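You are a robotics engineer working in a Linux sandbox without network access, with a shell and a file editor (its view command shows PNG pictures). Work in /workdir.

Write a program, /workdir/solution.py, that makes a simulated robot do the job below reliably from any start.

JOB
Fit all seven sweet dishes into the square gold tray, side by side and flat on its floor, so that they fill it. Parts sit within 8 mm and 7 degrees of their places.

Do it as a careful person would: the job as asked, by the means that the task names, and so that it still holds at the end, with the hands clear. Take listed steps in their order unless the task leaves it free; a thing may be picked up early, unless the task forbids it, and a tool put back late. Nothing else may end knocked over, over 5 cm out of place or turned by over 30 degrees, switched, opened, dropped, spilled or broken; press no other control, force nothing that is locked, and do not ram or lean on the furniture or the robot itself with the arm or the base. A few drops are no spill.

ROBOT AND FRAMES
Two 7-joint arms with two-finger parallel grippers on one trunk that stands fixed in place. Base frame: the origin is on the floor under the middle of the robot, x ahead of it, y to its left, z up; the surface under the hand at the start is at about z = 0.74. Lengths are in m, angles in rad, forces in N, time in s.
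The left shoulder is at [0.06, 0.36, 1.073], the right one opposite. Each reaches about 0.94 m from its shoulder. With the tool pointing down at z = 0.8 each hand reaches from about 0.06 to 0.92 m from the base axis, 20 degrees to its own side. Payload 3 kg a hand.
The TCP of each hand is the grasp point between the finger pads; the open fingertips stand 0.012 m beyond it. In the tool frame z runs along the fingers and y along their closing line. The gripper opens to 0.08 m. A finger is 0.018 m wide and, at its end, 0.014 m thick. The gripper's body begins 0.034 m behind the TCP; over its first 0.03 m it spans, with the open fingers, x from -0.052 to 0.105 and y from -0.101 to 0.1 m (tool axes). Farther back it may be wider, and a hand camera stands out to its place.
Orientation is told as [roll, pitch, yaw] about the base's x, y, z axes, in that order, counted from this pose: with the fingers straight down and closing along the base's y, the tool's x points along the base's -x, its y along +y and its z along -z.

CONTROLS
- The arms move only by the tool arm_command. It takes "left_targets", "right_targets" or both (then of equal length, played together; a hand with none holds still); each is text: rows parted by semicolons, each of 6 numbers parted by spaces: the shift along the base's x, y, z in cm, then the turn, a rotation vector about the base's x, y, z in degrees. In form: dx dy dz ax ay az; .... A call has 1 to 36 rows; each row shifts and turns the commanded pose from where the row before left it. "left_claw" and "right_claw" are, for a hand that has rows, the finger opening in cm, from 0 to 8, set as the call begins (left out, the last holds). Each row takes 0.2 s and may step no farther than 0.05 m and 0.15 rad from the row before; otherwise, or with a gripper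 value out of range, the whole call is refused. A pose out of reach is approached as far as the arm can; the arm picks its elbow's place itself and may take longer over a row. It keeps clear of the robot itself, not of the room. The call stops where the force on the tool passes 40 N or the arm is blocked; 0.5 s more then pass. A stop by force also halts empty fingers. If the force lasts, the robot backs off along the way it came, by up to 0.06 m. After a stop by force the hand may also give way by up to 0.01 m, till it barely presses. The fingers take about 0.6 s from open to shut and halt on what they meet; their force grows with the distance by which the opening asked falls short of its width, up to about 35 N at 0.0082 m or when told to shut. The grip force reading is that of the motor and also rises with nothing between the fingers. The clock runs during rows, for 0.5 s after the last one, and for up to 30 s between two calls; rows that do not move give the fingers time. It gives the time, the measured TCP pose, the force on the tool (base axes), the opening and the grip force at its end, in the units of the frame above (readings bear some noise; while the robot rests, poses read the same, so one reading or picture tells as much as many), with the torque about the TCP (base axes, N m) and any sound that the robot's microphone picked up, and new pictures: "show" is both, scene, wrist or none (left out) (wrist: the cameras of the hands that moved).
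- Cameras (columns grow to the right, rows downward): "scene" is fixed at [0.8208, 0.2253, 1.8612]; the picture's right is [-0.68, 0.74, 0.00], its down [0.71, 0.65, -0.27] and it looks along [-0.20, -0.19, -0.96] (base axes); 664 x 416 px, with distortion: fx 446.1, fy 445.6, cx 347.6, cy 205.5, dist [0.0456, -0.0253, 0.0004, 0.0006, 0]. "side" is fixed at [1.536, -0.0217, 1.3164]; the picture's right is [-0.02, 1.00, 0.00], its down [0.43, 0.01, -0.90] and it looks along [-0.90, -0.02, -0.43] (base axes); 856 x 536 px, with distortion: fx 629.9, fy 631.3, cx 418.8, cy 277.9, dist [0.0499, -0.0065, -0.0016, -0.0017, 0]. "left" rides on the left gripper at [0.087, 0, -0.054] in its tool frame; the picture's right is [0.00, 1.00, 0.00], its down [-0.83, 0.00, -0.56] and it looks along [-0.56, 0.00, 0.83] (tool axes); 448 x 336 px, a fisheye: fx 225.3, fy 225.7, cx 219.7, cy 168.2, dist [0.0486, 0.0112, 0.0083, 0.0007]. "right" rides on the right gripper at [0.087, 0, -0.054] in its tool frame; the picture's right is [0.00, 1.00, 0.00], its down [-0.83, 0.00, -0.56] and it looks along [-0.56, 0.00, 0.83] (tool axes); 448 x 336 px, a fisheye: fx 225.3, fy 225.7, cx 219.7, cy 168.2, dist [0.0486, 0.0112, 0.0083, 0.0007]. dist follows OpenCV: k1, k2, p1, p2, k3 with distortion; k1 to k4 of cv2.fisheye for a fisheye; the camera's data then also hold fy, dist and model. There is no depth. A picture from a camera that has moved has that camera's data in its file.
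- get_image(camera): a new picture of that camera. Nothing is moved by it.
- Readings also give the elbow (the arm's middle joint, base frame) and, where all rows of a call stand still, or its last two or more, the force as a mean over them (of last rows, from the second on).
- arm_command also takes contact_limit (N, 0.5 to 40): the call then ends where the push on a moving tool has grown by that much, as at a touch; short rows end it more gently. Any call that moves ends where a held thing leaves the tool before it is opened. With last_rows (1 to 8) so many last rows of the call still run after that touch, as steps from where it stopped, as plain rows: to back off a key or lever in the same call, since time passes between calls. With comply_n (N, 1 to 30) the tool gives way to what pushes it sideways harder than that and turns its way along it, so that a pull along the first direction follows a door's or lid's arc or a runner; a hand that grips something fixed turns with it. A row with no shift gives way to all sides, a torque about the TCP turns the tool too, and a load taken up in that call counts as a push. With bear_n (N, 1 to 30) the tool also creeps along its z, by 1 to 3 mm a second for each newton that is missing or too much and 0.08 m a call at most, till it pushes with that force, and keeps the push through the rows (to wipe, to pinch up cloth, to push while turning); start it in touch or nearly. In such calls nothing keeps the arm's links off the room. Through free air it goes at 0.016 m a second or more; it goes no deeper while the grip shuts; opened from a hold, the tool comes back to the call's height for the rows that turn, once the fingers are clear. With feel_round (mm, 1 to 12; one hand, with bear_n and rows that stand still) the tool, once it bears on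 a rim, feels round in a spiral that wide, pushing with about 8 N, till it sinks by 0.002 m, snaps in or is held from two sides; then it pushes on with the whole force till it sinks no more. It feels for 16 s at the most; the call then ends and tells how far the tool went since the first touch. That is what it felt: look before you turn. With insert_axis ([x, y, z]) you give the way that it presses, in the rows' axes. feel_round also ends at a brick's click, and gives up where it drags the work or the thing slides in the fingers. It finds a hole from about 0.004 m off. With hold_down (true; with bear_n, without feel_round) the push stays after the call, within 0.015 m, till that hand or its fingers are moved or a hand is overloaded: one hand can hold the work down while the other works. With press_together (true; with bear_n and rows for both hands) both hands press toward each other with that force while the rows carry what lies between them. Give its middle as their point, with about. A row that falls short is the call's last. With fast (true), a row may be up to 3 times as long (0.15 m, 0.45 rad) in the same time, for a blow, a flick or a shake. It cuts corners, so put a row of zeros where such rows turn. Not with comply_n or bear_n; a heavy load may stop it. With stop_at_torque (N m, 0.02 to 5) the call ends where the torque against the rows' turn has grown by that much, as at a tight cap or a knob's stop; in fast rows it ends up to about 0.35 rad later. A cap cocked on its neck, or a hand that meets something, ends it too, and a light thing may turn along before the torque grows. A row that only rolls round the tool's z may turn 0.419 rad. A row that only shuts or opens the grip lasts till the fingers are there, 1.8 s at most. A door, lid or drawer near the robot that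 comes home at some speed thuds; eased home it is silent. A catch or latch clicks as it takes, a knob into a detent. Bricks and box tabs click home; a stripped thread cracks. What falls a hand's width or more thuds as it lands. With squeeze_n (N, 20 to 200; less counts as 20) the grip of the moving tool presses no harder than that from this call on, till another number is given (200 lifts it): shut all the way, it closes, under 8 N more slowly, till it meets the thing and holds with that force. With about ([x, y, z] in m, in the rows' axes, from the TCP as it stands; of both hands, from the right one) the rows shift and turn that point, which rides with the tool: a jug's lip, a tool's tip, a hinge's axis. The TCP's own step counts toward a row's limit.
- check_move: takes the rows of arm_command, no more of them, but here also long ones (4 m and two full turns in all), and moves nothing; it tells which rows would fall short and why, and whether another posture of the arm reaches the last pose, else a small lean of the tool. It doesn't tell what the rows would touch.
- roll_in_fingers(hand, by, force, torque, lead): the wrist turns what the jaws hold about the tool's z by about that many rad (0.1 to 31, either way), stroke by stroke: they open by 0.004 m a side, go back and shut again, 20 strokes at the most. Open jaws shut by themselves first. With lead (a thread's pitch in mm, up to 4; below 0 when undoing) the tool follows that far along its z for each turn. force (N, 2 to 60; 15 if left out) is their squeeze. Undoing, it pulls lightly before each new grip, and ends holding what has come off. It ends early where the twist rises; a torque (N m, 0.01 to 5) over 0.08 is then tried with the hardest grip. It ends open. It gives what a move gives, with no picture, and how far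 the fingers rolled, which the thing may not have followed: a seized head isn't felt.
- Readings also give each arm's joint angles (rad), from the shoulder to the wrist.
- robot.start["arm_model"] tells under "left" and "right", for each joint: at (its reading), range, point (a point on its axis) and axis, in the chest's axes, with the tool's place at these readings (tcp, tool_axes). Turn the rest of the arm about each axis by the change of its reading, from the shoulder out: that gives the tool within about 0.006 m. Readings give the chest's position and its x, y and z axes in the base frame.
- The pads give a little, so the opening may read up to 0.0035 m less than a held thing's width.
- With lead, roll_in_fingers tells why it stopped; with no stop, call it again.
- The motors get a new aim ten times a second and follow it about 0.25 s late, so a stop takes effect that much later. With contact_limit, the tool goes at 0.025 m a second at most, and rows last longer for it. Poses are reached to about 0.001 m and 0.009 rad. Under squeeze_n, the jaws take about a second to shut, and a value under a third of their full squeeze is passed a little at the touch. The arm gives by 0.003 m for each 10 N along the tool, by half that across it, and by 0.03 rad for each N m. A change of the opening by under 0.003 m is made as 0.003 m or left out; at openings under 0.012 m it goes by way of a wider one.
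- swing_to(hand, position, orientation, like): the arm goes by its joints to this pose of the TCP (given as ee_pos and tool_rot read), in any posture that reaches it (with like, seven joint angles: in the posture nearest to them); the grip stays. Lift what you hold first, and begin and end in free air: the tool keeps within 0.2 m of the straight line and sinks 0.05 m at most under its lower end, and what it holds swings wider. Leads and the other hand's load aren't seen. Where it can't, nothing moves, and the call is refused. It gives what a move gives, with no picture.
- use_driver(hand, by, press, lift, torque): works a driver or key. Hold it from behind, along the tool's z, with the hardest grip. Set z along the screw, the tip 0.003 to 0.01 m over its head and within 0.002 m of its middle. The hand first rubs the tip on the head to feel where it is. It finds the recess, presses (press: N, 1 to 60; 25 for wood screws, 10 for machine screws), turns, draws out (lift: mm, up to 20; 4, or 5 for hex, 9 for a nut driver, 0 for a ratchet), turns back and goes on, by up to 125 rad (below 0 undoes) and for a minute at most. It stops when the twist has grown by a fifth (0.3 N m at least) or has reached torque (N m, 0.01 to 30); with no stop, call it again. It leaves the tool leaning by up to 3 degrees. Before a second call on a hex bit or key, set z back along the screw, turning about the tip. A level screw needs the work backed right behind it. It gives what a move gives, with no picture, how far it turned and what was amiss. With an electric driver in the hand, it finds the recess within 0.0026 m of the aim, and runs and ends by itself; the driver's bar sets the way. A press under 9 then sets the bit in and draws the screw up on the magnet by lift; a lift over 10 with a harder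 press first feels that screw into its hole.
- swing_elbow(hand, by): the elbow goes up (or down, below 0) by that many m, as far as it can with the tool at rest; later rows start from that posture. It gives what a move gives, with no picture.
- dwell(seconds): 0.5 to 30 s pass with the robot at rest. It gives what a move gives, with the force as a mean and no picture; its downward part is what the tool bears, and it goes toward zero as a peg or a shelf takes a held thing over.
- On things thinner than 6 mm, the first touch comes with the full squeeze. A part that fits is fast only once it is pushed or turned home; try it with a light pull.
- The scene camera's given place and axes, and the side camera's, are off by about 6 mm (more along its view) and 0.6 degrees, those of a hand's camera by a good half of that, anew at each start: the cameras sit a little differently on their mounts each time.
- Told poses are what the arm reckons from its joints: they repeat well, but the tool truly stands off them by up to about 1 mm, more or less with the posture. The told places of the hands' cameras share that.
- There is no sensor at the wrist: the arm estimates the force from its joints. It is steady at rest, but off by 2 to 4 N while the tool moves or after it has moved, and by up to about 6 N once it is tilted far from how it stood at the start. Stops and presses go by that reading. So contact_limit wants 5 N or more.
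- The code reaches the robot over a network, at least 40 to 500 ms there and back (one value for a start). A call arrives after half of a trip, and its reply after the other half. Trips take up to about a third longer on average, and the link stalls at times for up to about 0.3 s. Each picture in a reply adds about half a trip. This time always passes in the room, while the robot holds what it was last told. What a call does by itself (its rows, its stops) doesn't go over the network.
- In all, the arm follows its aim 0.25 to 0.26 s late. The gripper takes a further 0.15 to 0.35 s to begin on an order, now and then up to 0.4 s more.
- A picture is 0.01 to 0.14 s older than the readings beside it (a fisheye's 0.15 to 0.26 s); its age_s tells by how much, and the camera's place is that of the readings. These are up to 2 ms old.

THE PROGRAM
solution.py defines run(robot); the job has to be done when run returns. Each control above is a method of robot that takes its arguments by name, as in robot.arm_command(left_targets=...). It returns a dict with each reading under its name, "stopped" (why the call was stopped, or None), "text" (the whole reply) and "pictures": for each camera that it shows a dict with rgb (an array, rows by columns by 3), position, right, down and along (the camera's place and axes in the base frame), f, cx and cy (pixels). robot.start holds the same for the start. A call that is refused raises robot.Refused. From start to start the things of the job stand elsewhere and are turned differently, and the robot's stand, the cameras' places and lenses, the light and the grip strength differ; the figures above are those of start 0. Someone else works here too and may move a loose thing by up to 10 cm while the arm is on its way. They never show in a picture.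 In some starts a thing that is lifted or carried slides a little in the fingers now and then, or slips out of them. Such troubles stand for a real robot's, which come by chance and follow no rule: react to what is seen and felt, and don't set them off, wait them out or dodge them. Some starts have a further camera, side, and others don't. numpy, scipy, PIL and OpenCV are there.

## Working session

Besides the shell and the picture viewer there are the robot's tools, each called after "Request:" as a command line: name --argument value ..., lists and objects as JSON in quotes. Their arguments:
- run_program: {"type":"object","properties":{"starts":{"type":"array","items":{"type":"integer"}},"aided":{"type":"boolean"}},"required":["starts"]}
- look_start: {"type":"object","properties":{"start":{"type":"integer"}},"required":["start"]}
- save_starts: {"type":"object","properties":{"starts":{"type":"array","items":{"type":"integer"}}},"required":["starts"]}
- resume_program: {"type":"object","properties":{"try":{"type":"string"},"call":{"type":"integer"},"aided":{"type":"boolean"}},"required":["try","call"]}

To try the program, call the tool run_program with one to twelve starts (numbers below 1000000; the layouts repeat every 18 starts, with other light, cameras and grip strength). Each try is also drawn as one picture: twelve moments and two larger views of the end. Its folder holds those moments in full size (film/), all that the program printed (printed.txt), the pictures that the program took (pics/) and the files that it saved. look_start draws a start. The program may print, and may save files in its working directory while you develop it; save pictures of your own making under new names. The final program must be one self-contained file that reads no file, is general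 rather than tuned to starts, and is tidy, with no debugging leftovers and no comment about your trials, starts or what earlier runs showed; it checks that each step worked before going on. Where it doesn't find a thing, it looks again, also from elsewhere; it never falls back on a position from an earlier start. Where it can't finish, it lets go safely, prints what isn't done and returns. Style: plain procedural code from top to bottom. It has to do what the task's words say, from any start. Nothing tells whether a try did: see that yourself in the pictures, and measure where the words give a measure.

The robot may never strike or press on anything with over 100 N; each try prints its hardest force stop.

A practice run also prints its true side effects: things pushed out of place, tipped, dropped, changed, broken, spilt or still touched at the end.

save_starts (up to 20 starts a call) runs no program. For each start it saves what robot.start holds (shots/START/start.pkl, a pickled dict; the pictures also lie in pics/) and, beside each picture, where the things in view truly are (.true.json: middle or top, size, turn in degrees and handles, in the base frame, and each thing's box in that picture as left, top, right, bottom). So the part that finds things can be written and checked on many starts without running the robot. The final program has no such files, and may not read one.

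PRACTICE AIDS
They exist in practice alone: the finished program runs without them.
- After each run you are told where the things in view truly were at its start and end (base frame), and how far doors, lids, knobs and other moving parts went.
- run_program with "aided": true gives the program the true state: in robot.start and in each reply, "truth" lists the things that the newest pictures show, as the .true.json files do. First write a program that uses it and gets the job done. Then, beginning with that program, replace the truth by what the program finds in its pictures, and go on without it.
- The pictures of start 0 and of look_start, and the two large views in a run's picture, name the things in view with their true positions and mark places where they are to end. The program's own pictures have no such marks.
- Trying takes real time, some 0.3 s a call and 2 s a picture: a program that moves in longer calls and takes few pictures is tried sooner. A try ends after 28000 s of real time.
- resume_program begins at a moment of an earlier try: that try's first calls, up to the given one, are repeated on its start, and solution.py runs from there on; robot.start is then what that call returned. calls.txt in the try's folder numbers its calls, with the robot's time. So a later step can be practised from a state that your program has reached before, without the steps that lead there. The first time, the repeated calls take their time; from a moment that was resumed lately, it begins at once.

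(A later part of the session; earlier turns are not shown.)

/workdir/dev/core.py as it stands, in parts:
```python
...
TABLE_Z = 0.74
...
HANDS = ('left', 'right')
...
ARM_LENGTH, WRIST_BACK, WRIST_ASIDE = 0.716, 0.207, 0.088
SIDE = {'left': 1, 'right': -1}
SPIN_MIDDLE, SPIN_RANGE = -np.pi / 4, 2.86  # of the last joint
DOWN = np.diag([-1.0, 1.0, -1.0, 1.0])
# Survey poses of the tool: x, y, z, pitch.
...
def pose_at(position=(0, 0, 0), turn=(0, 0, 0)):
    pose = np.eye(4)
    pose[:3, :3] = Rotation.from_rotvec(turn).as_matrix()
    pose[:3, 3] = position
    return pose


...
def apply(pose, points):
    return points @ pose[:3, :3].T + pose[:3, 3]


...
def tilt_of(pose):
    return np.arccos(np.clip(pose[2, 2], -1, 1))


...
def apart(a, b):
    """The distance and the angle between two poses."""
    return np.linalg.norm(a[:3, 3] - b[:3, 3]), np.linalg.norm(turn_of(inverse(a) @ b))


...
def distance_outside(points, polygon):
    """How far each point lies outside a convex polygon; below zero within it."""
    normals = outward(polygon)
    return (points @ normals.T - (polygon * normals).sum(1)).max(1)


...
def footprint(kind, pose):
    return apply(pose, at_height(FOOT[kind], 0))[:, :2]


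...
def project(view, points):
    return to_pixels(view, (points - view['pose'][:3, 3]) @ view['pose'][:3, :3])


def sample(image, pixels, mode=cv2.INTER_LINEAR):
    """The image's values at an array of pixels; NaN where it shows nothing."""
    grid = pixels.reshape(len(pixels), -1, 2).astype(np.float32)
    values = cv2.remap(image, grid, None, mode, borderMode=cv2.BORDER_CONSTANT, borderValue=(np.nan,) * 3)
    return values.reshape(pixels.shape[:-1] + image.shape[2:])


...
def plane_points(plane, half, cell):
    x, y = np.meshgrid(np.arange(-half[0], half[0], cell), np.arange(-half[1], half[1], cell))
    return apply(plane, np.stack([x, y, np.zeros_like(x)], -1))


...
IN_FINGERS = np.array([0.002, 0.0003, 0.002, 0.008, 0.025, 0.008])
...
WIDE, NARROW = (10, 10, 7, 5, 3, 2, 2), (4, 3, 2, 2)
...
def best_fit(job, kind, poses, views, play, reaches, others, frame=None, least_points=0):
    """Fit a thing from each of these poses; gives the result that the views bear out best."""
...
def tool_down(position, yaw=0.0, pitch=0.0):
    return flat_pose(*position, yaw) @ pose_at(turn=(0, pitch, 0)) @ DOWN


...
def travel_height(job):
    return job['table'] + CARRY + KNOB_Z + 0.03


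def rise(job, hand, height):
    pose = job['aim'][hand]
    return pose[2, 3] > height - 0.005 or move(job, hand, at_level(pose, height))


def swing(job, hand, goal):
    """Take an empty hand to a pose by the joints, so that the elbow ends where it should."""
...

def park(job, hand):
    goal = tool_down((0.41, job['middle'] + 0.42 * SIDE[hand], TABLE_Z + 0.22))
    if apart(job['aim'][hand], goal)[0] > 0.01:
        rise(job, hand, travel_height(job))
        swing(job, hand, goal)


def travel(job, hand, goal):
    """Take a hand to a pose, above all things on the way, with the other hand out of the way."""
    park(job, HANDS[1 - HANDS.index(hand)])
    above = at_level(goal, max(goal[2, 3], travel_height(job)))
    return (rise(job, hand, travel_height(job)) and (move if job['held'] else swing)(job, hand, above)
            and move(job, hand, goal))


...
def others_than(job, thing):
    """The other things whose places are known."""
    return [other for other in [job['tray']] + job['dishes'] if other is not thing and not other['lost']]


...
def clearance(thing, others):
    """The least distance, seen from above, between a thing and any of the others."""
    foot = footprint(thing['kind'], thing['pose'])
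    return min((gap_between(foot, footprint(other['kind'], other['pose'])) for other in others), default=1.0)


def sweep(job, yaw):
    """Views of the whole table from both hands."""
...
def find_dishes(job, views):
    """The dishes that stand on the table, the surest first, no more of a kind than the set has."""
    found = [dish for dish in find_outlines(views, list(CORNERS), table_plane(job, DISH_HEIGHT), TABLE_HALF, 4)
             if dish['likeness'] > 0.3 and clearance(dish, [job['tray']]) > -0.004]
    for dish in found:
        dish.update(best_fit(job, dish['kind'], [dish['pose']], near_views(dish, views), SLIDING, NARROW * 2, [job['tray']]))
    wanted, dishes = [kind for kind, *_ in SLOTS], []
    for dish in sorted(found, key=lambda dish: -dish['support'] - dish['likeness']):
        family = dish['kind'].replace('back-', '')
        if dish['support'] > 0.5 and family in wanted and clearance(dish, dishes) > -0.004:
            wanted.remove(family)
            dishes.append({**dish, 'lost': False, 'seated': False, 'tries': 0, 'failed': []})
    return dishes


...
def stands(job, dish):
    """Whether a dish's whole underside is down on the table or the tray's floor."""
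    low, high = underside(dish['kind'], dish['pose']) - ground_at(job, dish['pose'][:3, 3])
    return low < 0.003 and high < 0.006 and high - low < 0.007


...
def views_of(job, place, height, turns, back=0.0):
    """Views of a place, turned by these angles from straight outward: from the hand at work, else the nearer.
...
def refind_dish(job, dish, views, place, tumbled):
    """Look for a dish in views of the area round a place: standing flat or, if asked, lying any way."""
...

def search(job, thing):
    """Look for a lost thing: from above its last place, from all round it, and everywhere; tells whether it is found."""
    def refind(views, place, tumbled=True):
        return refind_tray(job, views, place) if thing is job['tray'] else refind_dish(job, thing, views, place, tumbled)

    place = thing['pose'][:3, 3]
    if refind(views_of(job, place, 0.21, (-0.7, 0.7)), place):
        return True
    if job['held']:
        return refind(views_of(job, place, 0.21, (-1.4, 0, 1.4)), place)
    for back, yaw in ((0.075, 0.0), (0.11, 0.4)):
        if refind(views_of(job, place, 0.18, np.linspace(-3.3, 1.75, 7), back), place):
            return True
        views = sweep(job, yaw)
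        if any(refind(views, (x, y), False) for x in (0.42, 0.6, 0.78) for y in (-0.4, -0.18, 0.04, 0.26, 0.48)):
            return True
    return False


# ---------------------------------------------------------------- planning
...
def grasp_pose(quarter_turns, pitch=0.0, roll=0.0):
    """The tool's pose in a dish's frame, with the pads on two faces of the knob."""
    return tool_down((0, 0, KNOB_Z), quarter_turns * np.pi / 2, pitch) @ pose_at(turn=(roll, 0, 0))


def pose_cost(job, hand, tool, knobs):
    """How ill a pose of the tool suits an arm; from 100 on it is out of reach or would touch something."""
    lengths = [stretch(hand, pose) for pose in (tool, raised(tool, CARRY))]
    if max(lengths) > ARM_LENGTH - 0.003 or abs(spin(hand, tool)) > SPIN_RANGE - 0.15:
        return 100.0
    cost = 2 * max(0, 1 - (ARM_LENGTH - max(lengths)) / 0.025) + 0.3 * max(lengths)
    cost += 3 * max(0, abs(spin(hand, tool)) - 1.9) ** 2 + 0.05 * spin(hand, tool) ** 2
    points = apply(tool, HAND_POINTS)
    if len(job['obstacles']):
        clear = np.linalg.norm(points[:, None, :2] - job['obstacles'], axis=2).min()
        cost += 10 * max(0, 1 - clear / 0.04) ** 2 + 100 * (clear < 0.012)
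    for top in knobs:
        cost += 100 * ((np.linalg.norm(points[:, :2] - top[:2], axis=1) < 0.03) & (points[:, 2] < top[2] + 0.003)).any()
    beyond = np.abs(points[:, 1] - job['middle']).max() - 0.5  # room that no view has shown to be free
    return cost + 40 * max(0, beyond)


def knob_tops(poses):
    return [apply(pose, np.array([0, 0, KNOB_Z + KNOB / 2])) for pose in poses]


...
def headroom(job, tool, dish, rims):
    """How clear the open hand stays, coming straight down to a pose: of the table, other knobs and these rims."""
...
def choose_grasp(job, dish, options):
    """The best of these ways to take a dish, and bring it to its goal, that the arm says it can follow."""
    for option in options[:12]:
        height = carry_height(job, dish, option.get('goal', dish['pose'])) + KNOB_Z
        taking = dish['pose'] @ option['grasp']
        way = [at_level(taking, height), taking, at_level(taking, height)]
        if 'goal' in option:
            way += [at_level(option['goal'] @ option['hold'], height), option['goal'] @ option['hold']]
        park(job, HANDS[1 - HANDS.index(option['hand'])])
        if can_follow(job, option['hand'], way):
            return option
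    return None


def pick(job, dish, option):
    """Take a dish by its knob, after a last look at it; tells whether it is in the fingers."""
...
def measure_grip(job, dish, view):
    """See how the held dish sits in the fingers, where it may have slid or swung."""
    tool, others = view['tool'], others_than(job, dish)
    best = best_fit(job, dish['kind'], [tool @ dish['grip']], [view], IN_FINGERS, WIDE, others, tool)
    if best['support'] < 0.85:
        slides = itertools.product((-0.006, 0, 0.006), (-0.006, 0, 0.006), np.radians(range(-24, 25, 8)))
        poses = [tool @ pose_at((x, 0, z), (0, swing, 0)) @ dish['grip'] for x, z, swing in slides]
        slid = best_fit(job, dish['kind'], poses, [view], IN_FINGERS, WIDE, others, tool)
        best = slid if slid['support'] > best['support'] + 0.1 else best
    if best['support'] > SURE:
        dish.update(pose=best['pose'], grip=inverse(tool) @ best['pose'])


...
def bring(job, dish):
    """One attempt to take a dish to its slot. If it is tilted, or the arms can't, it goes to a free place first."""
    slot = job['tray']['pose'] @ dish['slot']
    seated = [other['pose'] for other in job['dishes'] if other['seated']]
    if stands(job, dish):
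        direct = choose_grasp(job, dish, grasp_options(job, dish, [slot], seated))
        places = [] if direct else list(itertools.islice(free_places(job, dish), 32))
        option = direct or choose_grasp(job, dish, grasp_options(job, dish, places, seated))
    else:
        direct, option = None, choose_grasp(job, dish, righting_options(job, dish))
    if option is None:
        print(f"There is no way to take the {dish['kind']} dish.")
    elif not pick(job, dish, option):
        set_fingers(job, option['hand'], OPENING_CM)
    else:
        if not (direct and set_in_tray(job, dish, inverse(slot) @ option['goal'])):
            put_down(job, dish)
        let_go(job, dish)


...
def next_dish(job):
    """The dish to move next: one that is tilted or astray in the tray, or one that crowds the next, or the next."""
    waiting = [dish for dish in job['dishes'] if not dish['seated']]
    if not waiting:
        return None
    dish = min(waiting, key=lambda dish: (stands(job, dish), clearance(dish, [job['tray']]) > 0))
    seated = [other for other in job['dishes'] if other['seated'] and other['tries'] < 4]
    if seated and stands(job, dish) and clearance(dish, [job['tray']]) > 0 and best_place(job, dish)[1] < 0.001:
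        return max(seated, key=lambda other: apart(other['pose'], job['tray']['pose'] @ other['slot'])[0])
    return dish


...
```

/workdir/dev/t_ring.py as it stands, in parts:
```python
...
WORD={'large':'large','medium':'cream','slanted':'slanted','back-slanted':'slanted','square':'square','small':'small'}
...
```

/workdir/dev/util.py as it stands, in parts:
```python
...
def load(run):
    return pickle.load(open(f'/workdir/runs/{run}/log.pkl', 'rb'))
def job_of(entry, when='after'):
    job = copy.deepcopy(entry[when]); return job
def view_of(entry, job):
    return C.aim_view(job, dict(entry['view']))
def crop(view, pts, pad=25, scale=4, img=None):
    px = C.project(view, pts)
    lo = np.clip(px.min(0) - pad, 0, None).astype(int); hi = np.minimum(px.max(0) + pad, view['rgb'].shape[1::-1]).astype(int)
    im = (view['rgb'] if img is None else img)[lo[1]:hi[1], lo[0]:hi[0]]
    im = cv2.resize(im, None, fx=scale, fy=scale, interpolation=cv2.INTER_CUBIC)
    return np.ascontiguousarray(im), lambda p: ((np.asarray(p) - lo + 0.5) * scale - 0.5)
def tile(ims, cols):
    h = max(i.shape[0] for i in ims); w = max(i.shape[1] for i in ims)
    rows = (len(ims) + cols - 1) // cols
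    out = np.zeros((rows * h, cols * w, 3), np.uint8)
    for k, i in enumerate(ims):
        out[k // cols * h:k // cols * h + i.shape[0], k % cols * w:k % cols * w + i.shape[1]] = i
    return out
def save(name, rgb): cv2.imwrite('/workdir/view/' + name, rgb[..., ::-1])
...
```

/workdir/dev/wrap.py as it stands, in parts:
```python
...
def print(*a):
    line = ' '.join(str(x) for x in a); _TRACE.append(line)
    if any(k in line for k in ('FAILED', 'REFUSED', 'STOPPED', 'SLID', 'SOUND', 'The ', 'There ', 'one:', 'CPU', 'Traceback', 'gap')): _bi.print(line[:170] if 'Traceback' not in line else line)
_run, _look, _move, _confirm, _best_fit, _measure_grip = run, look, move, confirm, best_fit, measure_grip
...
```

View /workdir/view/a.png

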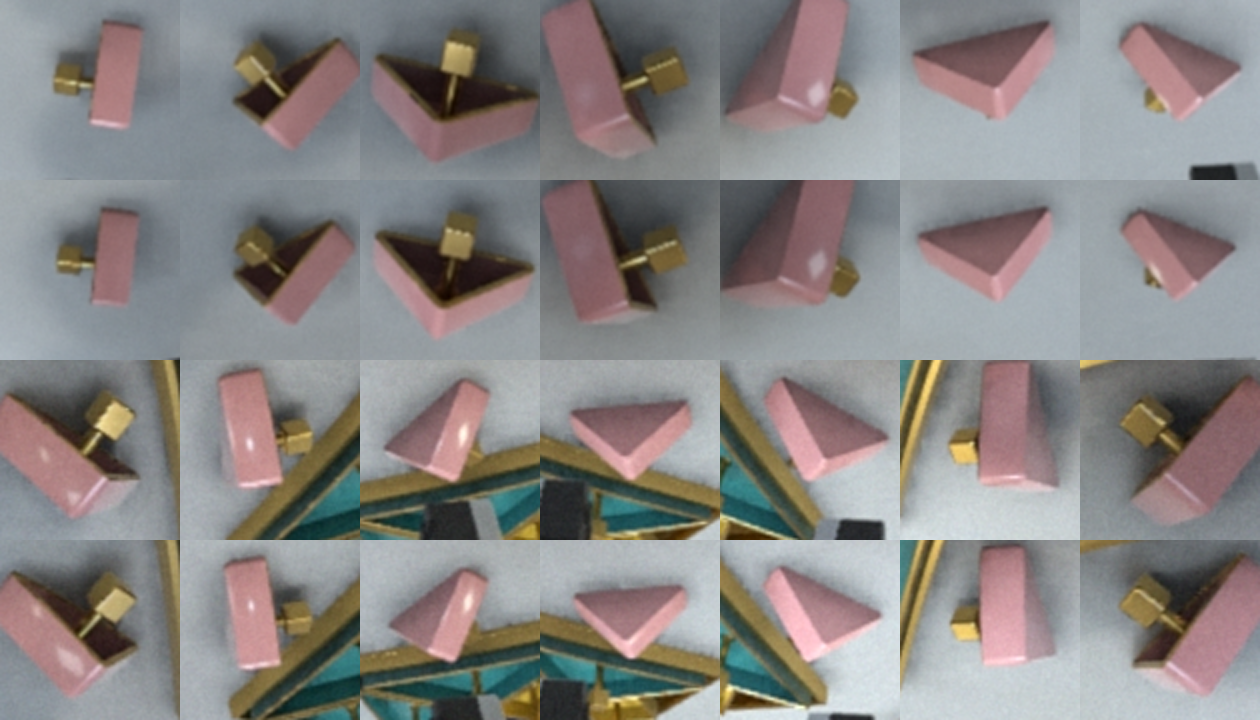

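```bash
cd /workdir/dev && python - <<'E'
s=open('core.py').read()
def rep(a,b,n=1):
    global s
    assert s.count(a)==n,(a,s.count(a))
    s=s.replace(a,b)
rep('''def search(job, thing):''','''def stray_spot(job, thing, views, place):
    """The patch of colour on the table near a place that no other thing accounts for; if there is none, that place."""
    points = plane_points(pose_at((*place[:2], job['table'] + 0.012)), (0.28, 0.28), 0.005)
    colours = np.array([sample(view['image'], project(view, points)) for view in views])
    colourfulness = np.ptp(colours, axis=-1) / (colours.max(-1) + 0.1)
    coloured = np.isfinite(colourfulness).any(0) & (np.nan_to_num(colourfulness, nan=1).min(0) > 0.12)
    for other in others_than(job, thing):
        outside = distance_outside(points[..., :2].reshape(-1, 2), footprint(other['kind'], other['pose']))
        coloured &= outside.reshape(coloured.shape) > 0.015
    score = cv2.blur(np.float32(coloured), (7, 7)) - 2 * cv2.blur(np.float32(coloured), (41, 41))
    score -= 15 * ((points[..., :2] - place[:2]) ** 2).sum(-1)
    return points.reshape(-1, 3)[score.argmax()] if score.max() > 0.1 else place


def search(job, thing):''')
rep('''    place = thing['pose'][:3, 3]
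    if refind(views_of(job, place, 0.21, (-0.7, 0.7)), place):
        return True
    if job['held']:
        return refind(views_of(job, place, 0.21, (-1.4, 0, 1.4)), place)
    for back, yaw in ((0.075, 0.0), (0.11, 0.4)):
        if refind(views_of(job, place, 0.18, np.linspace(-3.3, 1.75, 7), back), place):
            return True
        views = sweep(job, yaw)
        if any(refind(views, (x, y), False) for x in (0.42, 0.6, 0.78) for y in (-0.4, -0.18, 0.04, 0.26, 0.48)):
            return True
    return False
''','''    place = thing['pose'][:3, 3]
    views = views_of(job, place, 0.21, (-0.7, 0.7))
    if refind(views, place):
        return True
    if job['held']:
        return refind(views_of(job, place, 0.21, (-1.4, 0, 1.4)), place)
    for back, shift in ((0.08, 0.0), (0.11, 0.2), (0.11, -0.2)):
        spot = place if shift < 0 else stray_spot(job, thing, views, place)
        views = views_of(job, spot, 0.18, np.linspace(-3.2, 1.65, 7) + shift, back)
        if refind(views, spot):
            return True
    views = sweep(job, 0.2)
    return any(refind(views, (x, y), False) for x in (0.42, 0.6, 0.78) for y in (-0.4, -0.18, 0.04, 0.26, 0.48))
''')
rep('''def park(job, hand):
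    goal = tool_down((0.41, job['middle'] + 0.42 * SIDE[hand], TABLE_Z + 0.22))
    if apart(job['aim'][hand], goal)[0] > 0.01:
        rise(job, hand, travel_height(job))
        swing(job, hand, goal)
''','''def parking_pose(job, hand):
    return tool_down((0.41, job['middle'] + 0.42 * SIDE[hand], TABLE_Z + 0.22))


def park(job, hand):
    if apart(job['aim'][hand], parking_pose(job, hand))[0] > 0.01:
        rise(job, hand, travel_height(job))
        swing(job, hand, parking_pose(job, hand))
''')
rep("park(job, HANDS[1 - HANDS.index(hand)])","park(job, OTHER_HAND[hand])")
rep("park(job, HANDS[1 - HANDS.index(option['hand'])])","park(job, OTHER_HAND[option['hand']])")
rep("SIDE = {'left': 1, 'right': -1}\n","SIDE = {'left': 1, 'right': -1}\nOTHER_HAND = {'left': 'right', 'right': 'left'}\n")
rep('''    cost = 2 * max(0, 1 - (ARM_LENGTH''','''    wrist = apply(tool, np.array([0, 0, -WRIST_BACK]))
    if np.linalg.norm([tool[:2, 3], wrist[:2]] - parking_pose(job, OTHER_HAND[hand])[:2, 3], axis=1).min() < 0.28:
        return 100.0
    cost = 2 * max(0, 1 - (ARM_LENGTH''')
rep("slid = best_fit(job, dish['kind'], poses, [view], IN_FINGERS, WIDE, others, tool)","slid = best_fit(job, dish['kind'], poses, [view], IN_FINGERS, WIDE, others, tool, least_points=30)")
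open('core.py','w').write(s)
E
cat > t_spot.py <<'E'
from util import *
from core import *
import glob, os
from t_ring import WORD
for run in sorted(os.path.basename(p) for pre in sys.argv[1:] for p in glob.glob('/workdir/runs/%s_*'%pre)):
    L=load(run); k=1
    for k in range(1,len(L)-1):
        e=L[k]
        if e['who']=='views_of' and L[k-1]['who']!='views_of' and any(d['lost'] for d in e['before']['dishes']):
            job=job_of(e,'before'); ds=[d for d in job['dishes'] if d['lost'] and not d.get('searches',0)>1]
            if not ds: continue
            d=ds[0]; place=d['pose'][:3,3]
            ts=[t for t in e['truth'] if WORD[d['kind']] in t['name']]
            if not ts: continue
            t=min(ts,key=lambda t:np.hypot(*(t['centre'][:2]-place[:2])))
            spot=stray_spot(job,d,[view_of(x,job) for x in L[k:k+2]],place)
            if t['tilt']>2 or np.hypot(*(t['centre'][:2]-spot[:2]))>0.04: print(run[4:],k,d['kind'],'tilt',t['tilt'],'place off %.0f spot off %.0f'%(1000*np.hypot(*(t['centre'][:2]-place[:2])),1000*np.hypot(*(t['centre'][:2]-spot[:2]))), 'same' if spot is place else '')
E
OMP_NUM_THREADS=1 python t_spot.py 013 014 016
```

```text
start1 16 large tilt 0 place off 15 spot off 70 
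start11 21 large tilt 0 place off 17 spot off 48 
start13 21 large tilt 0 place off 60 spot off 63 
start16 16 large tilt 0 place off 78 spot off 57 
start7 21 large tilt 0 place off 70 spot off 71 
start18 16 large tilt 6 place off 20 spot off 20 same
start18 19 large tilt 6 place off 16 spot off 16 same
start18 22 large tilt 6 place off 16 spot off 16 same
start18 25 large tilt 6 place off 16 spot off 16 same
start18 28 large tilt 6 place off 16 spot off 16 same
start18 31 large tilt 6 place off 16 spot off 16 same
start18 34 large tilt 6 place off 16 spot off 16 same
start18 37 large tilt 6 place off 16 spot off 16 same
start18 102 slanted tilt 90 place off 124 spot off 12 
start19 16 large tilt 16 place off 23 spot off 23 
start19 41 large tilt 0 place off 84 spot off 66 
start20 16 large tilt 0 place off 18 spot off 41 
start20 29 medium tilt 22 place off 29 spot off 7 
start20 54 slanted tilt 47 place off 23 spot off 74 
start20 79 square tilt 29 place off 45 spot off 18 
start21 21 large tilt 0 place off 46 spot off 59 
start21 24 large tilt 15 place off 18 spot off 18 same
start21 49 medium tilt 18 place off 57 spot off 57 same
start21 95 slanted tilt 39 place off 18 spot off 18 same
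start21 246 large tilt 0 place off 18 spot off 156 
start22 34 slanted tilt 90 place off 48 spot off 15 
start23 31 slanted tilt 66 place off 33 spot off 49 
start24 16 large tilt 17 place off 31 spot off 25 
start24 19 large tilt 17 place off 20 spot off 29 
start24 22 large tilt 17 place off 20 spot off 29 
start24 25 large tilt 17 place off 20 spot off 29 
start24 28 large tilt 17 place off 20 spot off 26 
start24 31 large tilt 17 place off 20 spot off 29 
start24 34 large tilt 17 place off 20 spot off 29 
start24 37 large tilt 17 place off 20 spot off 29 
start24 75 large tilt 5 place off 16 spot off 104 
start24 78 large tilt 5 place off 18 spot off 100 
start24 81 large tilt 5 place off 17 spot off 107 
start24 120 medium tilt 28 place off 81 spot off 13 
start24 123 medium tilt 28 place off 15 spot off 11 
start25 49 small tilt 90 place off 70 spot off 17 
start26 44 small tilt 90 place off 81 spot off 11 
start26 61 small tilt 90 place off 81 spot off 11 
start27 47 small tilt 90 place off 3 spot off 8 
start28 31 slanted tilt 90 place off 119 spot off 16 
start29 16 large tilt 0 place off 17 spot off 66 
start29 53 small tilt 90 place off 112 spot off 11 
start29 70 small tilt 90 place off 112 spot off 5 
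start30 46 small tilt 90 place off 2 spot off 14 
start31 46 small tilt 90 place off 43 spot off 20 
```

```bash
cd /workdir/dev && OMP_NUM_THREADS=1 python - <<'E'
from util import *
from core import *
import core
cs=pickle.load(open('/workdir/dev/cases_014.pkl','rb'))
run,k,i,t,es=cs[4]
job=job_of(es[0],'before'); d=job['dishes'][i]; views=[view_of(e,job) for e in es][:2]
core.refind_dish(job,d,views,d['pose'][:3,3],True)
print(np.round(d['pose'],3), knob_tops([d['pose']]))
res=[]
for quarter, pitch in itertools.product(np.arange(0, 4, 0.5), np.radians(range(-60, 81, 5))):
    grasp = grasp_pose(quarter, pitch) @ pose_at((0, 0, -0.003)); tool = d['pose'] @ grasp
    if tilt_of(tool@DOWN)<0.9: res.append((round(headroom(job, tool, d, [job['tray']] + job['dishes'])*1000,1),quarter,round(np.degrees(pitch)),round(np.degrees(tilt_of(tool@DOWN))),[round(pose_cost(job,h,tool,[]),1) for h in HANDS]))
for r in sorted(res)[::-1][:8]: print(r)
save('a.png',tile([crop(v,d['pose'][:3,3][None],70,3)[0] for v in views],2))
E
```

```text
The slanted dish is seen tilted by 48 degrees.
[[ 0.78  -0.148 -0.608  0.63 ]
 [ 0.474  0.774  0.42  -0.044]
 [ 0.409 -0.615  0.674  0.767]
 [ 0.     0.     0.     1.   ]] [array([ 0.59726437, -0.02170447,  0.80342205])]
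(np.float64(-0.9), np.float64(3.5), 20, 28, [np.float64(0.2), np.float64(0.3)])
(np.float64(-1.3), np.float64(1.5), -10, 38, [np.float64(0.7), np.float64(0.2)])
(np.float64(-1.4), np.float64(3.5), 15, 33, [np.float64(0.2), np.float64(0.3)])
(np.float64(-1.5), np.float64(1.5), -5, 43, [np.float64(0.7), np.float64(0.2)])
(np.float64(-1.8), np.float64(1.5), 0, 48, [np.float64(0.7), np.float64(0.2)])
(np.float64(-3.8), np.float64(3.5), 25, 24, [np.float64(0.2), np.float64(0.3)])
(np.float64(-4.6), np.float64(1.0), 0, 48, [100.0, np.float64(0.2)])
(np.float64(-4.8), np.float64(3.0), 5, 44, [np.float64(0.2), np.float64(1.1)])
```

View /workdir/view/a.png

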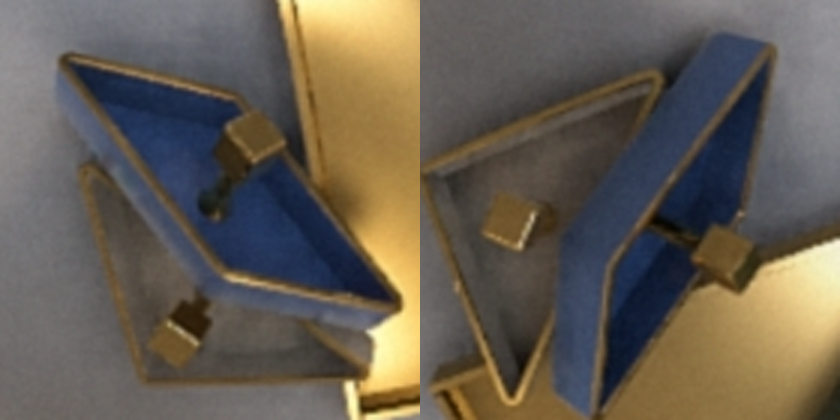

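```bash
cd /workdir/dev && python - <<'E'
s=open('core.py').read()
def rep(a,b,n=1):
    global s
    assert s.count(a)==n,(a,s.count(a))
    s=s.replace(a,b)
rep('''    for quarter, pitch in itertools.product(np.arange(0, 4, 0.5), np.radians(range(-60, 81, 5))):
        grasp = grasp_pose(quarter, pitch) @ pose_at((0, 0, -0.003))
        tool = dish['pose'] @ grasp
        room = headroom(job, tool, dish, [job['tray']] + job['dishes']) if tilt_of(tool @ DOWN) < 0.7 else 0
        for hand in HANDS:
            cost = pose_cost(job, hand, tool, []) + 5 * tilt_of(tool @ DOWN) ** 2 + 3 * (pitch - 0.2) ** 2
            cost += 3 * (quarter % 1) + 8 * dish['failed'].count((hand, quarter)) + 5 * max(0, 1 - room / 0.01)
            if room > 0.002 and cost < 100:
''','''    for quarter, pitch, back in itertools.product(np.arange(0, 4, 0.5), np.radians(range(-60, 81, 5)), (0.003, 0.007)):
        grasp = grasp_pose(quarter, pitch) @ pose_at((0, 0, -back))
        tool = dish['pose'] @ grasp
        lean = tilt_of(tool @ DOWN)
        room = headroom(job, tool, dish, [job['tray']] + job['dishes']) if lean < 0.7 else 0
        for hand in HANDS:
            cost = pose_cost(job, hand, tool, []) + 5 * lean ** 2 + 3 * (pitch - 0.2) ** 2 + 600 * back
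            cost += 3 * (quarter % 1) + 8 * dish['failed'].count((hand, quarter)) + 5 * max(0, 1 - room / 0.01)
            if room > 0.002 and cost < 100:
''')
rep('''    if option is None:
        print(f"There is no way to take the {dish['kind']} dish.")
    elif not pick(job, dish, option):
''','''    dish['stuck'] = option is None
    if dish['stuck']:
        return
    if not pick(job, dish, option):
''')
rep("'tries': 0, 'failed': []}","'stuck': False, 'tries': 0, 'failed': []}")
rep("key=lambda dish: (stands(job, dish), clearance(dish, [job['tray']]) > 0))","key=lambda dish: (clearance(dish, [job['tray']]) > 0, dish['stuck'], stands(job, dish)))")
rep("one that is tilted or astray in the tray, or one that crowds the next, or the next.","one astray in the tray, a tilted one, one that crowds the next, or else the next.")
rep("""            return f"the {dish['kind']} dish could not be put in its slot\"""","""            return f"the {dish['kind']} dish could not be {'reached' if dish['stuck'] else 'put in its slot'}\"""")
open('core.py','w').write(s)
w=open('wrap.py').read()
w=w.replace("for k in ('FAILED', 'REFUSED',","for k in ('passed its limit', 'REFUSED',")
open('wrap.py','w').write(w)
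E
cd /workdir && cat dev/core.py dev/wrap.py dev/hook_drop.py > solution.py && python -c "import solution"
```

```text
(no output)
```

Request:
run_program --starts '[32,33,34,35,36,37,38,39]' --aided true

```text
start 32: the program ran to its end; ended at 820 s after 395 calls; force stops 0; side effects: none; picture: runs/017_start32/film.png
truly, at the start (base frame, m): gold sweet tray middle [0.658, -0.002, 0.751], turned -83.0 degrees; large teal dish middle [0.667, 0.228, 0.767], turned 0.0 degrees; large teal dish middle [0.673, -0.209, 0.767], turned 179.0 degrees; cream dish middle [0.359, -0.28, 0.767], turned 113.0 degrees; slanted blue dish middle [0.802, -0.366, 0.767], turned -150.0 degrees; small pink dish middle [0.756, 0.351, 0.767], turned 52.0 degrees; square yellow dish middle [0.507, 0.423, 0.767], turned 167.0 degrees; small pink dish middle [0.447, 0.159, 0.767], turned -37.0 degrees
truly, at the end (base frame, m): gold sweet tray middle [0.658, -0.002, 0.751], turned -83.0 degrees; large teal dish middle [0.651, 0.055, 0.775], turned -172.0 degrees; large teal dish middle [0.492, -0.146, 0.774], turned 139.0 degrees; cream dish middle [0.751, -0.073, 0.775], turned -128.0 degrees; slanted blue dish middle [0.641, -0.088, 0.775], turned -172.0 degrees; small pink dish middle [0.756, 0.351, 0.767], turned 52.0 degrees; square yellow dish middle [0.51, -0.171, 0.804], turned -55.0 degrees; small pink dish middle [0.447, 0.159, 0.767], turned -37.0 degrees
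The DROP large (0.6640 0.1862 0.8198 yaw -31.3 tilt 0.1) w 0.0
The large dish slipped out of the fingers.
The large dish is seen tilted by 10 degrees.
    grip large 1.00 n 190 starts 1 d [-0.1  0.4  0.8] [-0.4 -2.2 -0.1] SLID
    grip large 0.93 n 202 starts 1 d [0.8 0.3 0.8] [ 0.1 -1.7 -0.1] SLID
The DROP slanted (0.6405 -0.0876 0.8198 yaw 7.4 tilt 0.1) w 0.0
The slanted dish slipped out of the fingers.
The DROP square (0.6713 0.0890 0.8195 yaw -15.0 tilt 0.3) w 0.0
The square dish slipped out of the fingers.
The square dish is seen tilted by 24 degrees.
The square dish slipped out of the fingers.
The square dish is seen tilted by 29 degrees.
    grip square 0.76 n 106 starts 63 d [1.  0.2 0.5] [-0.4 -1.5  0.2] SLID
    grip square 0.78 n 108 starts 63 d [-2.8  0.1  1. ] [-0.   2.2 -0.2] SLID
The large dish is no longer seen in its place in the tray.
Not done: the large dish is not found. Dishes not in their places: large, square, small, small.
CPU 164 s elbow (-0.3549, 1.5)

start 33: the program ran to its end; ended at 692 s after 384 calls; force stops 0; side effects: none; picture: runs/017_start33/film.png
truly, at the start (base frame, m): gold sweet tray middle [0.653, -0.002, 0.751], turned 94.0 degrees; large teal dish middle [0.684, 0.221, 0.767], turned 16.0 degrees; large teal dish middle [0.644, -0.203, 0.767], turned 178.0 degrees; cream dish middle [0.408, -0.33, 0.767], turned 87.0 degrees; slanted blue dish middle [0.687, -0.376, 0.767], turned 71.0 degrees; small pink dish middle [0.618, 0.399, 0.767], turned -13.0 degrees; square yellow dish middle [0.47, 0.457, 0.767], turned -175.0 degrees; small pink dish middle [0.328, 0.291, 0.767], turned -149.0 degrees; sweet set carton middle [0.9, 0.42, 0.79], turned -87.0 degrees
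truly, at the end (base frame, m): gold sweet tray middle [0.653, -0.002, 0.751], turned 94.0 degrees; large teal dish middle [0.649, 0.055, 0.775], turned -176.0 degrees; large teal dish middle [0.595, -0.004, 0.775], turned -86.0 degrees; cream dish middle [0.742, -0.079, 0.775], turned -131.0 degrees; slanted blue dish middle [0.63, -0.088, 0.775], turned -177.0 degrees; small pink dish middle [0.653, -0.031, 0.775], turned 4.0 degrees; square yellow dish middle [0.708, 0.001, 0.775], turned 139.0 degrees; small pink dish middle [0.734, 0.059, 0.775], turned 94.0 degrees
The DROP large (0.6584 0.1058 0.8199 yaw -128.5 tilt 0.0) w 0.0
The large dish slipped out of the fingers.
The large dish is seen tilted by 13 degrees.
    grip large 0.95 n 221 starts 1 d [0.7 0.3 0.4] [-0.1 -1.7 -0.1] SLID
The DROP large (0.6063 -0.0806 0.8197 yaw -126.4 tilt 0.4) w 0.0
The large dish slipped out of the fingers.
The large dish is seen tilted by 5 degrees.
The DROP square (0.6383 0.1359 0.8199 yaw -91.3 tilt 0.3) w 0.0
The square dish slipped out of the fingers.
The square dish is seen tilted by 19 degrees.
The square dish is no longer seen where it was.
The tray is no longer seen where it was.
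Done: all seven dishes lie flat in the tray, side by side.
CPU 70 s elbow (-0.3541, 302.4)

start 34: the program ran to its end; ended at 601 s after 306 calls; force stops 0; side effects: none; picture: runs/017_start34/film.png
truly, at the start (base frame, m): gold sweet tray middle [0.638, 0.044, 0.751], turned 99.0 degrees; large teal dish middle [0.623, 0.264, 0.767], turned 0.0 degrees; large teal dish middle [0.546, -0.205, 0.767], turned 154.0 degrees; cream dish middle [0.529, -0.434, 0.767], turned 178.0 degrees; slanted blue dish middle [0.769, -0.291, 0.767], turned -52.0 degrees; small pink dish middle [0.731, 0.438, 0.767], turned -125.0 degrees; square yellow dish middle [0.621, 0.479, 0.767], turned -170.0 degrees; small pink dish middle [0.372, 0.386, 0.767], turned -142.0 degrees
truly, at the end (base frame, m): gold sweet tray middle [0.638, 0.044, 0.751], turned 99.0 degrees; large teal dish middle [0.629, 0.1, 0.775], turned -171.0 degrees; large teal dish middle [0.581, 0.036, 0.775], turned -82.0 degrees; cream dish middle [0.732, -0.025, 0.775], turned -127.0 degrees; slanted blue dish middle [0.623, -0.044, 0.775], turned 9.0 degrees; small pink dish middle [0.726, 0.316, 0.765], turned 157.0 degrees; square yellow dish middle [0.693, 0.052, 0.775], turned 54.0 degrees; small pink dish middle [0.642, 0.014, 0.775], turned 9.0 degrees
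The DROP medium (0.6898 -0.0852 0.8197 yaw -135.9 tilt 0.3) w 0.0
The medium dish slipped out of the fingers.
The medium dish is seen tilted by 23 degrees.
    grip medium 1.00 n 133 starts 1 d [ 0.3  0.6 -1.6] [ 0.1 -0.3 -0.1] SLID
The small dish slipped out of the fingers.
The DROP small (0.7258 0.2817 0.8196 yaw 171.2 tilt 4.5) w 0.0
The small dish slipped out of the fingers.
The small dish slipped out of the fingers.
The small dish is seen tilted by 92 degrees.
The small dish is seen tilted by 94 degrees.
Not done: the small dish could not be reached. Dishes not in their places: small.
CPU 62 s elbow (-0.378, 178.7)

start 35: the program ran to its end; ended at 506 s after 317 calls; force stops 0; side effects: none; picture: runs/017_start35/film.png
truly, at the start (base frame, m): gold sweet tray middle [0.633, 0.101, 0.751], turned -82.0 degrees; large teal dish middle [0.691, 0.307, 0.767], turned -2.0 degrees; large teal dish middle [0.596, -0.133, 0.767], turned 171.0 degrees; cream dish middle [0.631, -0.349, 0.767], turned 74.0 degrees; slanted blue dish middle [0.862, -0.148, 0.767], turned -7.0 degrees; small pink dish middle [0.798, 0.458, 0.767], turned -1.0 degrees; square yellow dish middle [0.625, 0.508, 0.767], turned 142.0 degrees; small pink dish middle [0.487, 0.443, 0.767], turned 130.0 degrees
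truly, at the end (base frame, m): gold sweet tray middle [0.633, 0.101, 0.751], turned -82.0 degrees; large teal dish middle [0.624, 0.157, 0.775], turned -172.0 degrees; large teal dish middle [0.577, 0.093, 0.775], turned -81.0 degrees; cream dish middle [0.727, 0.03, 0.775], turned -127.0 degrees; slanted blue dish middle [0.618, 0.015, 0.775], turned 8.0 degrees; small pink dish middle [0.637, 0.072, 0.775], turned 8.0 degrees; square yellow dish middle [0.689, 0.109, 0.775], turned 53.0 degrees; small pink dish middle [0.71, 0.169, 0.775], turned 98.0 degrees
The DROP large (0.6360 0.1957 0.8210 yaw -141.0 tilt 0.0) w 0.0
The large dish slipped out of the fingers.
The large dish is seen tilted by 6 degrees.
The large dish slipped out of the fingers.
The large dish is seen tilted by 12 degrees.
The DROP medium (0.7060 -0.0216 0.8203 yaw -150.5 tilt 0.3) w 0.0
The medium dish slipped out of the fingers.
The DROP square (0.6791 0.1755 0.8205 yaw -22.1 tilt 0.1) w 0.0
The square dish slipped out of the fingers.
The square dish is seen tilted by 2 degrees.
    grip square 0.95 n 119 starts 1 d [-1.8  0.5  1.4] [-0.8  0.6  0.1] SLID
Done: all seven dishes lie flat in the tray, side by side.
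CPU 52 s elbow (-0.3521, 20.6)

start 36: the program ran to its end; ended at 355 s after 228 calls; force stops 0; side effects: none; picture: runs/017_start36/film.png
truly, at the start (base frame, m): gold sweet tray middle [0.653, 0.024, 0.751], turned -90.0 degrees; large teal dish middle [0.667, 0.222, 0.767], turned 2.0 degrees; large teal dish middle [0.64, -0.223, 0.767], turned 173.0 degrees; cream dish middle [0.571, -0.433, 0.767], turned -20.0 degrees; slanted blue dish middle [0.762, -0.448, 0.767], turned 92.0 degrees; small pink dish middle [0.829, 0.23, 0.767], turned 71.0 degrees; square yellow dish middle [0.692, 0.431, 0.767], turned -62.0 degrees; small pink dish middle [0.483, 0.235, 0.767], turned -177.0 degrees
truly, at the end (base frame, m): gold sweet tray middle [0.653, 0.024, 0.751], turned -90.0 degrees; large teal dish middle [0.652, 0.082, 0.775], turned 180.0 degrees; large teal dish middle [0.595, 0.024, 0.775], turned -90.0 degrees; cream dish middle [0.736, -0.059, 0.775], turned -135.0 degrees; slanted blue dish middle [0.625, -0.059, 0.775], turned 180.0 degrees; small pink dish middle [0.652, -0.004, 0.775], turned 0.0 degrees; square yellow dish middle [0.708, 0.024, 0.775], turned -45.0 degrees; small pink dish middle [0.737, 0.081, 0.775], turned 90.0 degrees
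The large dish is no longer seen where it was.
The DROP small (0.6143 0.1617 0.8198 yaw 136.8 tilt 0.1) w 0.0
The small dish slipped out of the fingers.
Done: all seven dishes lie flat in the tray, side by side.
CPU 30 s elbow (-0.3809, 169.2)

start 37: the program ran to its end; ended at 552 s after 284 calls; force stops 0; side effects: none; picture: runs/017_start37/film.png
truly, at the start (base frame, m): gold sweet tray middle [0.596, 0.002, 0.751], turned 94.0 degrees; large teal dish middle [0.542, 0.205, 0.767], turned 2.0 degrees; large teal dish middle [0.541, -0.227, 0.767], turned 2.0 degrees; cream dish middle [0.577, -0.404, 0.767], turned 142.0 degrees; slanted blue dish middle [0.832, -0.296, 0.767], turned -18.0 degrees; small pink dish middle [0.737, 0.268, 0.767], turned 60.0 degrees; square yellow dish middle [0.623, 0.463, 0.767], turned 145.0 degrees; small pink dish middle [0.552, 0.337, 0.767], turned 40.0 degrees
truly, at the end (base frame, m): gold sweet tray middle [0.596, 0.002, 0.751], turned 94.0 degrees; large teal dish middle [0.593, 0.059, 0.775], turned -177.0 degrees; large teal dish middle [0.539, 0.0, 0.775], turned -87.0 degrees; cream dish middle [0.684, -0.075, 0.775], turned -132.0 degrees; slanted blue dish middle [0.572, -0.084, 0.775], turned 3.0 degrees; small pink dish middle [0.598, -0.028, 0.775], turned 3.0 degrees; square yellow dish middle [0.651, 0.005, 0.775], turned 48.0 degrees; small pink dish middle [0.677, 0.063, 0.775], turned 93.0 degrees
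The DROP large (0.5475 0.1788 0.8204 yaw -13.9 tilt 0.3) w 0.0
The large dish slipped out of the fingers.
The DROP large (0.5298 -0.0897 0.8198 yaw -54.4 tilt 0.0) w 0.0
The large dish slipped out of the fingers.
The large dish is seen tilted by 1 degrees.
The DROP medium (0.6673 -0.0974 0.8201 yaw -139.4 tilt 0.1) w 0.0
The medium dish slipped out of the fingers.
The medium dish is seen tilted by 11 degrees.
Done: all seven dishes lie flat in the tray, side by side.
CPU 48 s elbow (-0.361, 272.4)

start 38: the program ran to its end; ended at 605 s after 333 calls; force stops 0; side effects: none; picture: runs/017_start38/film.png
truly, at the start (base frame, m): gold sweet tray middle [0.62, 0.112, 0.751], turned -89.0 degrees; large teal dish middle [0.593, 0.314, 0.767], turned -3.0 degrees; large teal dish middle [0.619, -0.117, 0.767], turned -179.0 degrees; cream dish middle [0.475, -0.27, 0.767], turned -93.0 degrees; slanted blue dish middle [0.799, -0.283, 0.767], turned -71.0 degrees; small pink dish middle [0.87, 0.313, 0.767], turned 106.0 degrees; square yellow dish middle [0.685, 0.538, 0.767], turned -28.0 degrees; small pink dish middle [0.504, 0.503, 0.767], turned -58.0 degrees; sweet set carton middle [0.9, 0.52, 0.79], turned -87.0 degrees
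truly, at the end (base frame, m): gold sweet tray middle [0.62, 0.112, 0.751], turned -89.0 degrees; large teal dish middle [0.563, 0.112, 0.775], turned -89.0 degrees; large teal dish middle [0.62, 0.169, 0.775], turned -180.0 degrees; cream dish middle [0.704, 0.03, 0.775], turned -134.0 degrees; slanted blue dish middle [0.593, 0.027, 0.775], turned 1.0 degrees; small pink dish middle [0.619, 0.082, 0.775], turned 0.0 degrees; square yellow dish middle [0.675, 0.111, 0.775], turned -45.0 degrees; small pink dish middle [0.705, 0.167, 0.775], turned 90.0 degrees
The large dish is no longer seen where it was.
The DROP large (0.6197 0.1502 0.8200 yaw -179.2 tilt 0.0) w 0.0
The large dish slipped out of the fingers.
The large dish is seen tilted by 13 degrees.
The DROP slanted (0.6145 -0.0032 0.8203 yaw 173.3 tilt 0.2) w 0.0
The slanted dish slipped out of the fingers.
The slanted dish is seen tilted by 90 degrees.
The DROP square (0.6771 0.1730 0.8204 yaw -29.3 tilt 0.3) w 0.0
The square dish slipped out of the fingers.
The square dish is seen tilted by 2 degrees.
Done: all seven dishes lie flat in the tray, side by side.
CPU 59 s elbow (-0.3511, 28.6)

start 39: the program ran to its end; ended at 543 s after 271 calls; force stops 0; side effects: none; picture: runs/017_start39/film.png
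truly, at the start (base frame, m): gold sweet tray middle [0.539, 0.05, 0.751], turned 176.0 degrees; large teal dish middle [0.499, 0.267, 0.767], turned -6.0 degrees; large teal dish middle [0.611, -0.151, 0.767], turned -178.0 degrees; cream dish middle [0.344, -0.227, 0.767], turned -152.0 degrees; slanted blue dish middle [0.6, -0.403, 0.767], turned -16.0 degrees; small pink dish middle [0.74, 0.378, 0.767], turned 165.0 degrees; square yellow dish middle [0.585, 0.483, 0.767], turned 0.0 degrees; small pink dish middle [0.469, 0.444, 0.767], turned 126.0 degrees
truly, at the end (base frame, m): gold sweet tray middle [0.539, 0.05, 0.751], turned 176.0 degrees; large teal dish middle [0.483, 0.054, 0.775], turned -94.0 degrees; large teal dish middle [0.534, -0.007, 0.775], turned -4.0 degrees; cream dish middle [0.628, 0.127, 0.775], turned -49.0 degrees; slanted blue dish middle [0.619, 0.016, 0.775], turned 86.0 degrees; small pink dish middle [0.568, 0.05, 0.775], turned 86.0 degrees; square yellow dish middle [0.543, 0.107, 0.775], turned -139.0 degrees; small pink dish middle [0.489, 0.139, 0.775], turned 176.0 degrees
The DROP large (0.6035 -0.1242 0.8201 yaw -161.5 tilt 0.0) w 0.0
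The large dish slipped out of the fingers.
The DROP large (0.4908 0.2016 0.8208 yaw -27.8 tilt 0.1) w 0.0
The large dish slipped out of the fingers.
The large dish is seen tilted by 15 degrees.
    grip large 1.00 n 221 starts 1 d [0.2 0.2 1.2] [ 0.2 -2.2 -0. ] SLID
The DROP medium (0.5758 0.0677 0.8208 yaw -64.8 tilt 0.1) w 0.0
The medium dish slipped out of the fingers.
best_place 0.0s small gap 2.0 mm
Done: all seven dishes lie flat in the tray, side by side.
CPU 43 s elbow (-0.362, 372.4)
```

```bash
cd /workdir/runs && echo == 32; awk '/DROP square/{p=1} p' 017_start32/trace.txt | grep -v "look .* views_of" | cut -c1-190 | head -64; echo == 34; awk '/tilted by 92/{p=1} p' 017_start34/trace.txt | grep -v "look .* views_of" | cut -c1-230 | head -22
```

```text
== 32
The DROP square (0.6713 0.0890 0.8195 yaw -15.0 tilt 0.3) w 0.0
The square dish slipped out of the fingers.
put_down 0.1s square
bring 0.4s === square seated False lost True (0.6713 0.0890 0.8195 yaw -15.0 tilt 0.3)
The square dish is seen tilted by 24 degrees.
search 5.1s square True (0.6869 0.0811 0.7874 yaw 96.2 tilt 24.1) sup 0.82
choose_grasp 0.0s square options 243 left q 1.0 cost 2.7 pitch 10 lean 14 spin -105
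  look 42 pick left t 353.6
    confirm square True 0.69 n 141 d [-0.4 -0.5  1.1] 0.2
  move left t 357.6 ok err [-0.5 -0.4 -0.1] 0.23 deg at [0.7061, 0.0839, 0.8329] F [-1.9, 1.0, 0.8] w 0.032 
  move left t 362.8 FAILED err [91.9 44.9 -1.1] 10.57 deg at [0.5756, 0.0204, 0.8893] F [-0.6, 3.1, 1.7] w 0.0 ['stopped in row 5 (left hand): the held thing left the tool; the commanded pos
The square dish slipped out of the fingers.
put_down 0.1s square
bring 2.0s === square seated False lost True (0.5679 0.0195 0.8412 yaw 92.6 tilt 10.2)
The square dish is seen tilted by 29 degrees.
search 36.2s square True (0.6109 0.0314 0.7761 yaw 169.2 tilt 29.3) sup 0.75
choose_grasp 0.0s square options 285 right q 3.0 cost 2.9 pitch 10 lean 21 spin -7
  look 66 pick right t 524.7
    confirm square True 0.83 n 110 d [-1.6  0.1  0.4] -0.3
  move right t 528.7 ok err [-0.1  0.  -0.1] 0.10 deg at [0.5949, 0.0141, 0.8199] F [0.0, -0.2, 3.3] w 0.032 
  look 67 put_down right t 535.9
    grip square 0.76 n 106 starts 63 d [1.  0.2 0.5] [-0.4 -1.5  0.2] SLID
  move right t 546.5 FAILED err [ 0.6  0.2 24.1] 0.07 deg at [0.4868, -0.0245, 0.8126] F [2.6, -1.1, -2.2] w 0.0156 ["stopped in row 30 (right hand): the force on the tool changed by as much
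  look 68 put_down right t 550.9
    grip square 0.75 n 111 starts 63 d [ 0.2  0.1 -0.4] [-0.1 -0.  -0. ] 
  move right t 559.6 FAILED err [ 0.5  0.2 24.4] 0.44 deg at [0.5661, 0.1744, 0.8125] F [2.7, -0.2, 0.8] w 0.0156 ["stopped in row 22 (right hand): the force on the tool changed by as much a
  look 69 put_down right t 564.4
    grip square 0.78 n 108 starts 63 d [-2.8  0.1  1. ] [-0.   2.2 -0.2] SLID
  move right t 572.6 FAILED err [ 0.3  0.1 41.6] 0.28 deg at [0.484, -0.104, 0.8311] F [1.5, -0.8, -1.4] w 0.0156 ["stopped in row 15 (right hand): the force on the tool changed by as much a
  look 70 put_down right t 576.3
    grip square 0.75 n 119 starts 63 d [ 0.3  0.1 -0. ] [-0.1  0.1  0. ] 
  move right t 584.7 FAILED err [ 0.4 -0.4 31.4] 0.55 deg at [0.5242, -0.1848, 0.8209] F [2.6, -1.4, -1.9] w 0.0156 ["stopped in row 19 (right hand): the force on the tool changed by as much
  move right t 587.8 FAILED err [-0.2 -0.6 30.2] 0.27 deg at [0.5243, -0.185, 0.82] F [1.7, -1.6, -0.8] w 0.0156 ["stopped in row 4 (right hand): the force on the tool changed by as much as 
put_down 7.9s square
  look 71 let_go right t 590.9
    confirm square False 0.21 n 189 d [0. 0. 0.] 0.0
    confirm large False 0.13 n 147 d [0. 0. 0.] -0.0
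The large dish is no longer seen in its place in the tray.
bring 10.4s === square seated False lost True (0.5251 -0.1852 0.7397 yaw 44.8 tilt 0.0)
search 80.1s large False (0.5830 -0.0102 0.7477 yaw -82.6 tilt 0.0) sup 0.24
Not done: the large dish is not found. Dishes not in their places: large, square, small, small.
CPU 164 s elbow (-0.3549, 1.5)
== 34
The small dish is seen tilted by 92 degrees.
search 12.8s small True (0.7163 0.2916 0.7591 yaw 16.5 tilt 92.0) sup 0.82
choose_grasp 0.0s small options 2 left q 1.0 cost 13.1 pitch 80 lean 12 spin -65
  look 62 pick left t 496.7
    confirm small True 1.00 n 72 d [-0.4 -0.6  0.1] 0.8
  move left t 499.1 FAILED err [ 1.   0.  23.4] 0.82 deg at [0.734, 0.3344, 0.7836] F [-0.5, -1.1, 1.1] w 0.0318 ["stopped in row 5 (left hand): the force on the tool changed by as much as was asked; the commanded pose now lies on
bring 0.3s === small seated False lost True (0.7158 0.2910 0.7592 yaw -3.9 tilt 92.4)
The small dish is seen tilted by 94 degrees.
search 12.4s small True (0.7177 0.2902 0.7596 yaw -3.9 tilt 93.6) sup 0.79
choose_grasp 0.0s small options 0 None
bring 0.2s === small seated False lost False (0.7177 0.2902 0.7596 yaw -3.9 tilt 93.6)
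choose_grasp 0.0s small options 12 left q 2.0 cost 0.5 pitch 0 lean 0 spin 77
  look 72 pick left t 563.5
    confirm small True 1.00 n 96 d [0.8 0.1 0. ] -0.1
  move left t 567.6 ok err [-0.4  0.3 -0.1] 0.13 deg at [0.3671, 0.3933, 0.7857] F [1.7, -0.7, 0.8] w 0.0318 
  look 73 look_while_lowering left t 578.1
    grip small 1.00 n 48 starts 1 d [ 0.7 -0.1 -0.3] [ 0.1 -0.2 -0. ] 
    confirm large True 0.92 n 139 d [ 1.1 -0.6 -0. ] -0.0
    confirm square True 0.66 n 122 d [-0.3  0.1  0. ] -0.0
  move left t 584.2 ok err [ 0.   0.2 -0.3] 0.23 deg at [0.6436, 0.0077, 0.8252] F [1.2, 0.1, 0.1] w 0.0157 
  look 74 look_while_lowering left t 584.2
    grip small 0.93 n 48 starts 1 d [-0.4  0.1 -0.2] [-0.1  0.3  0.1] 
```

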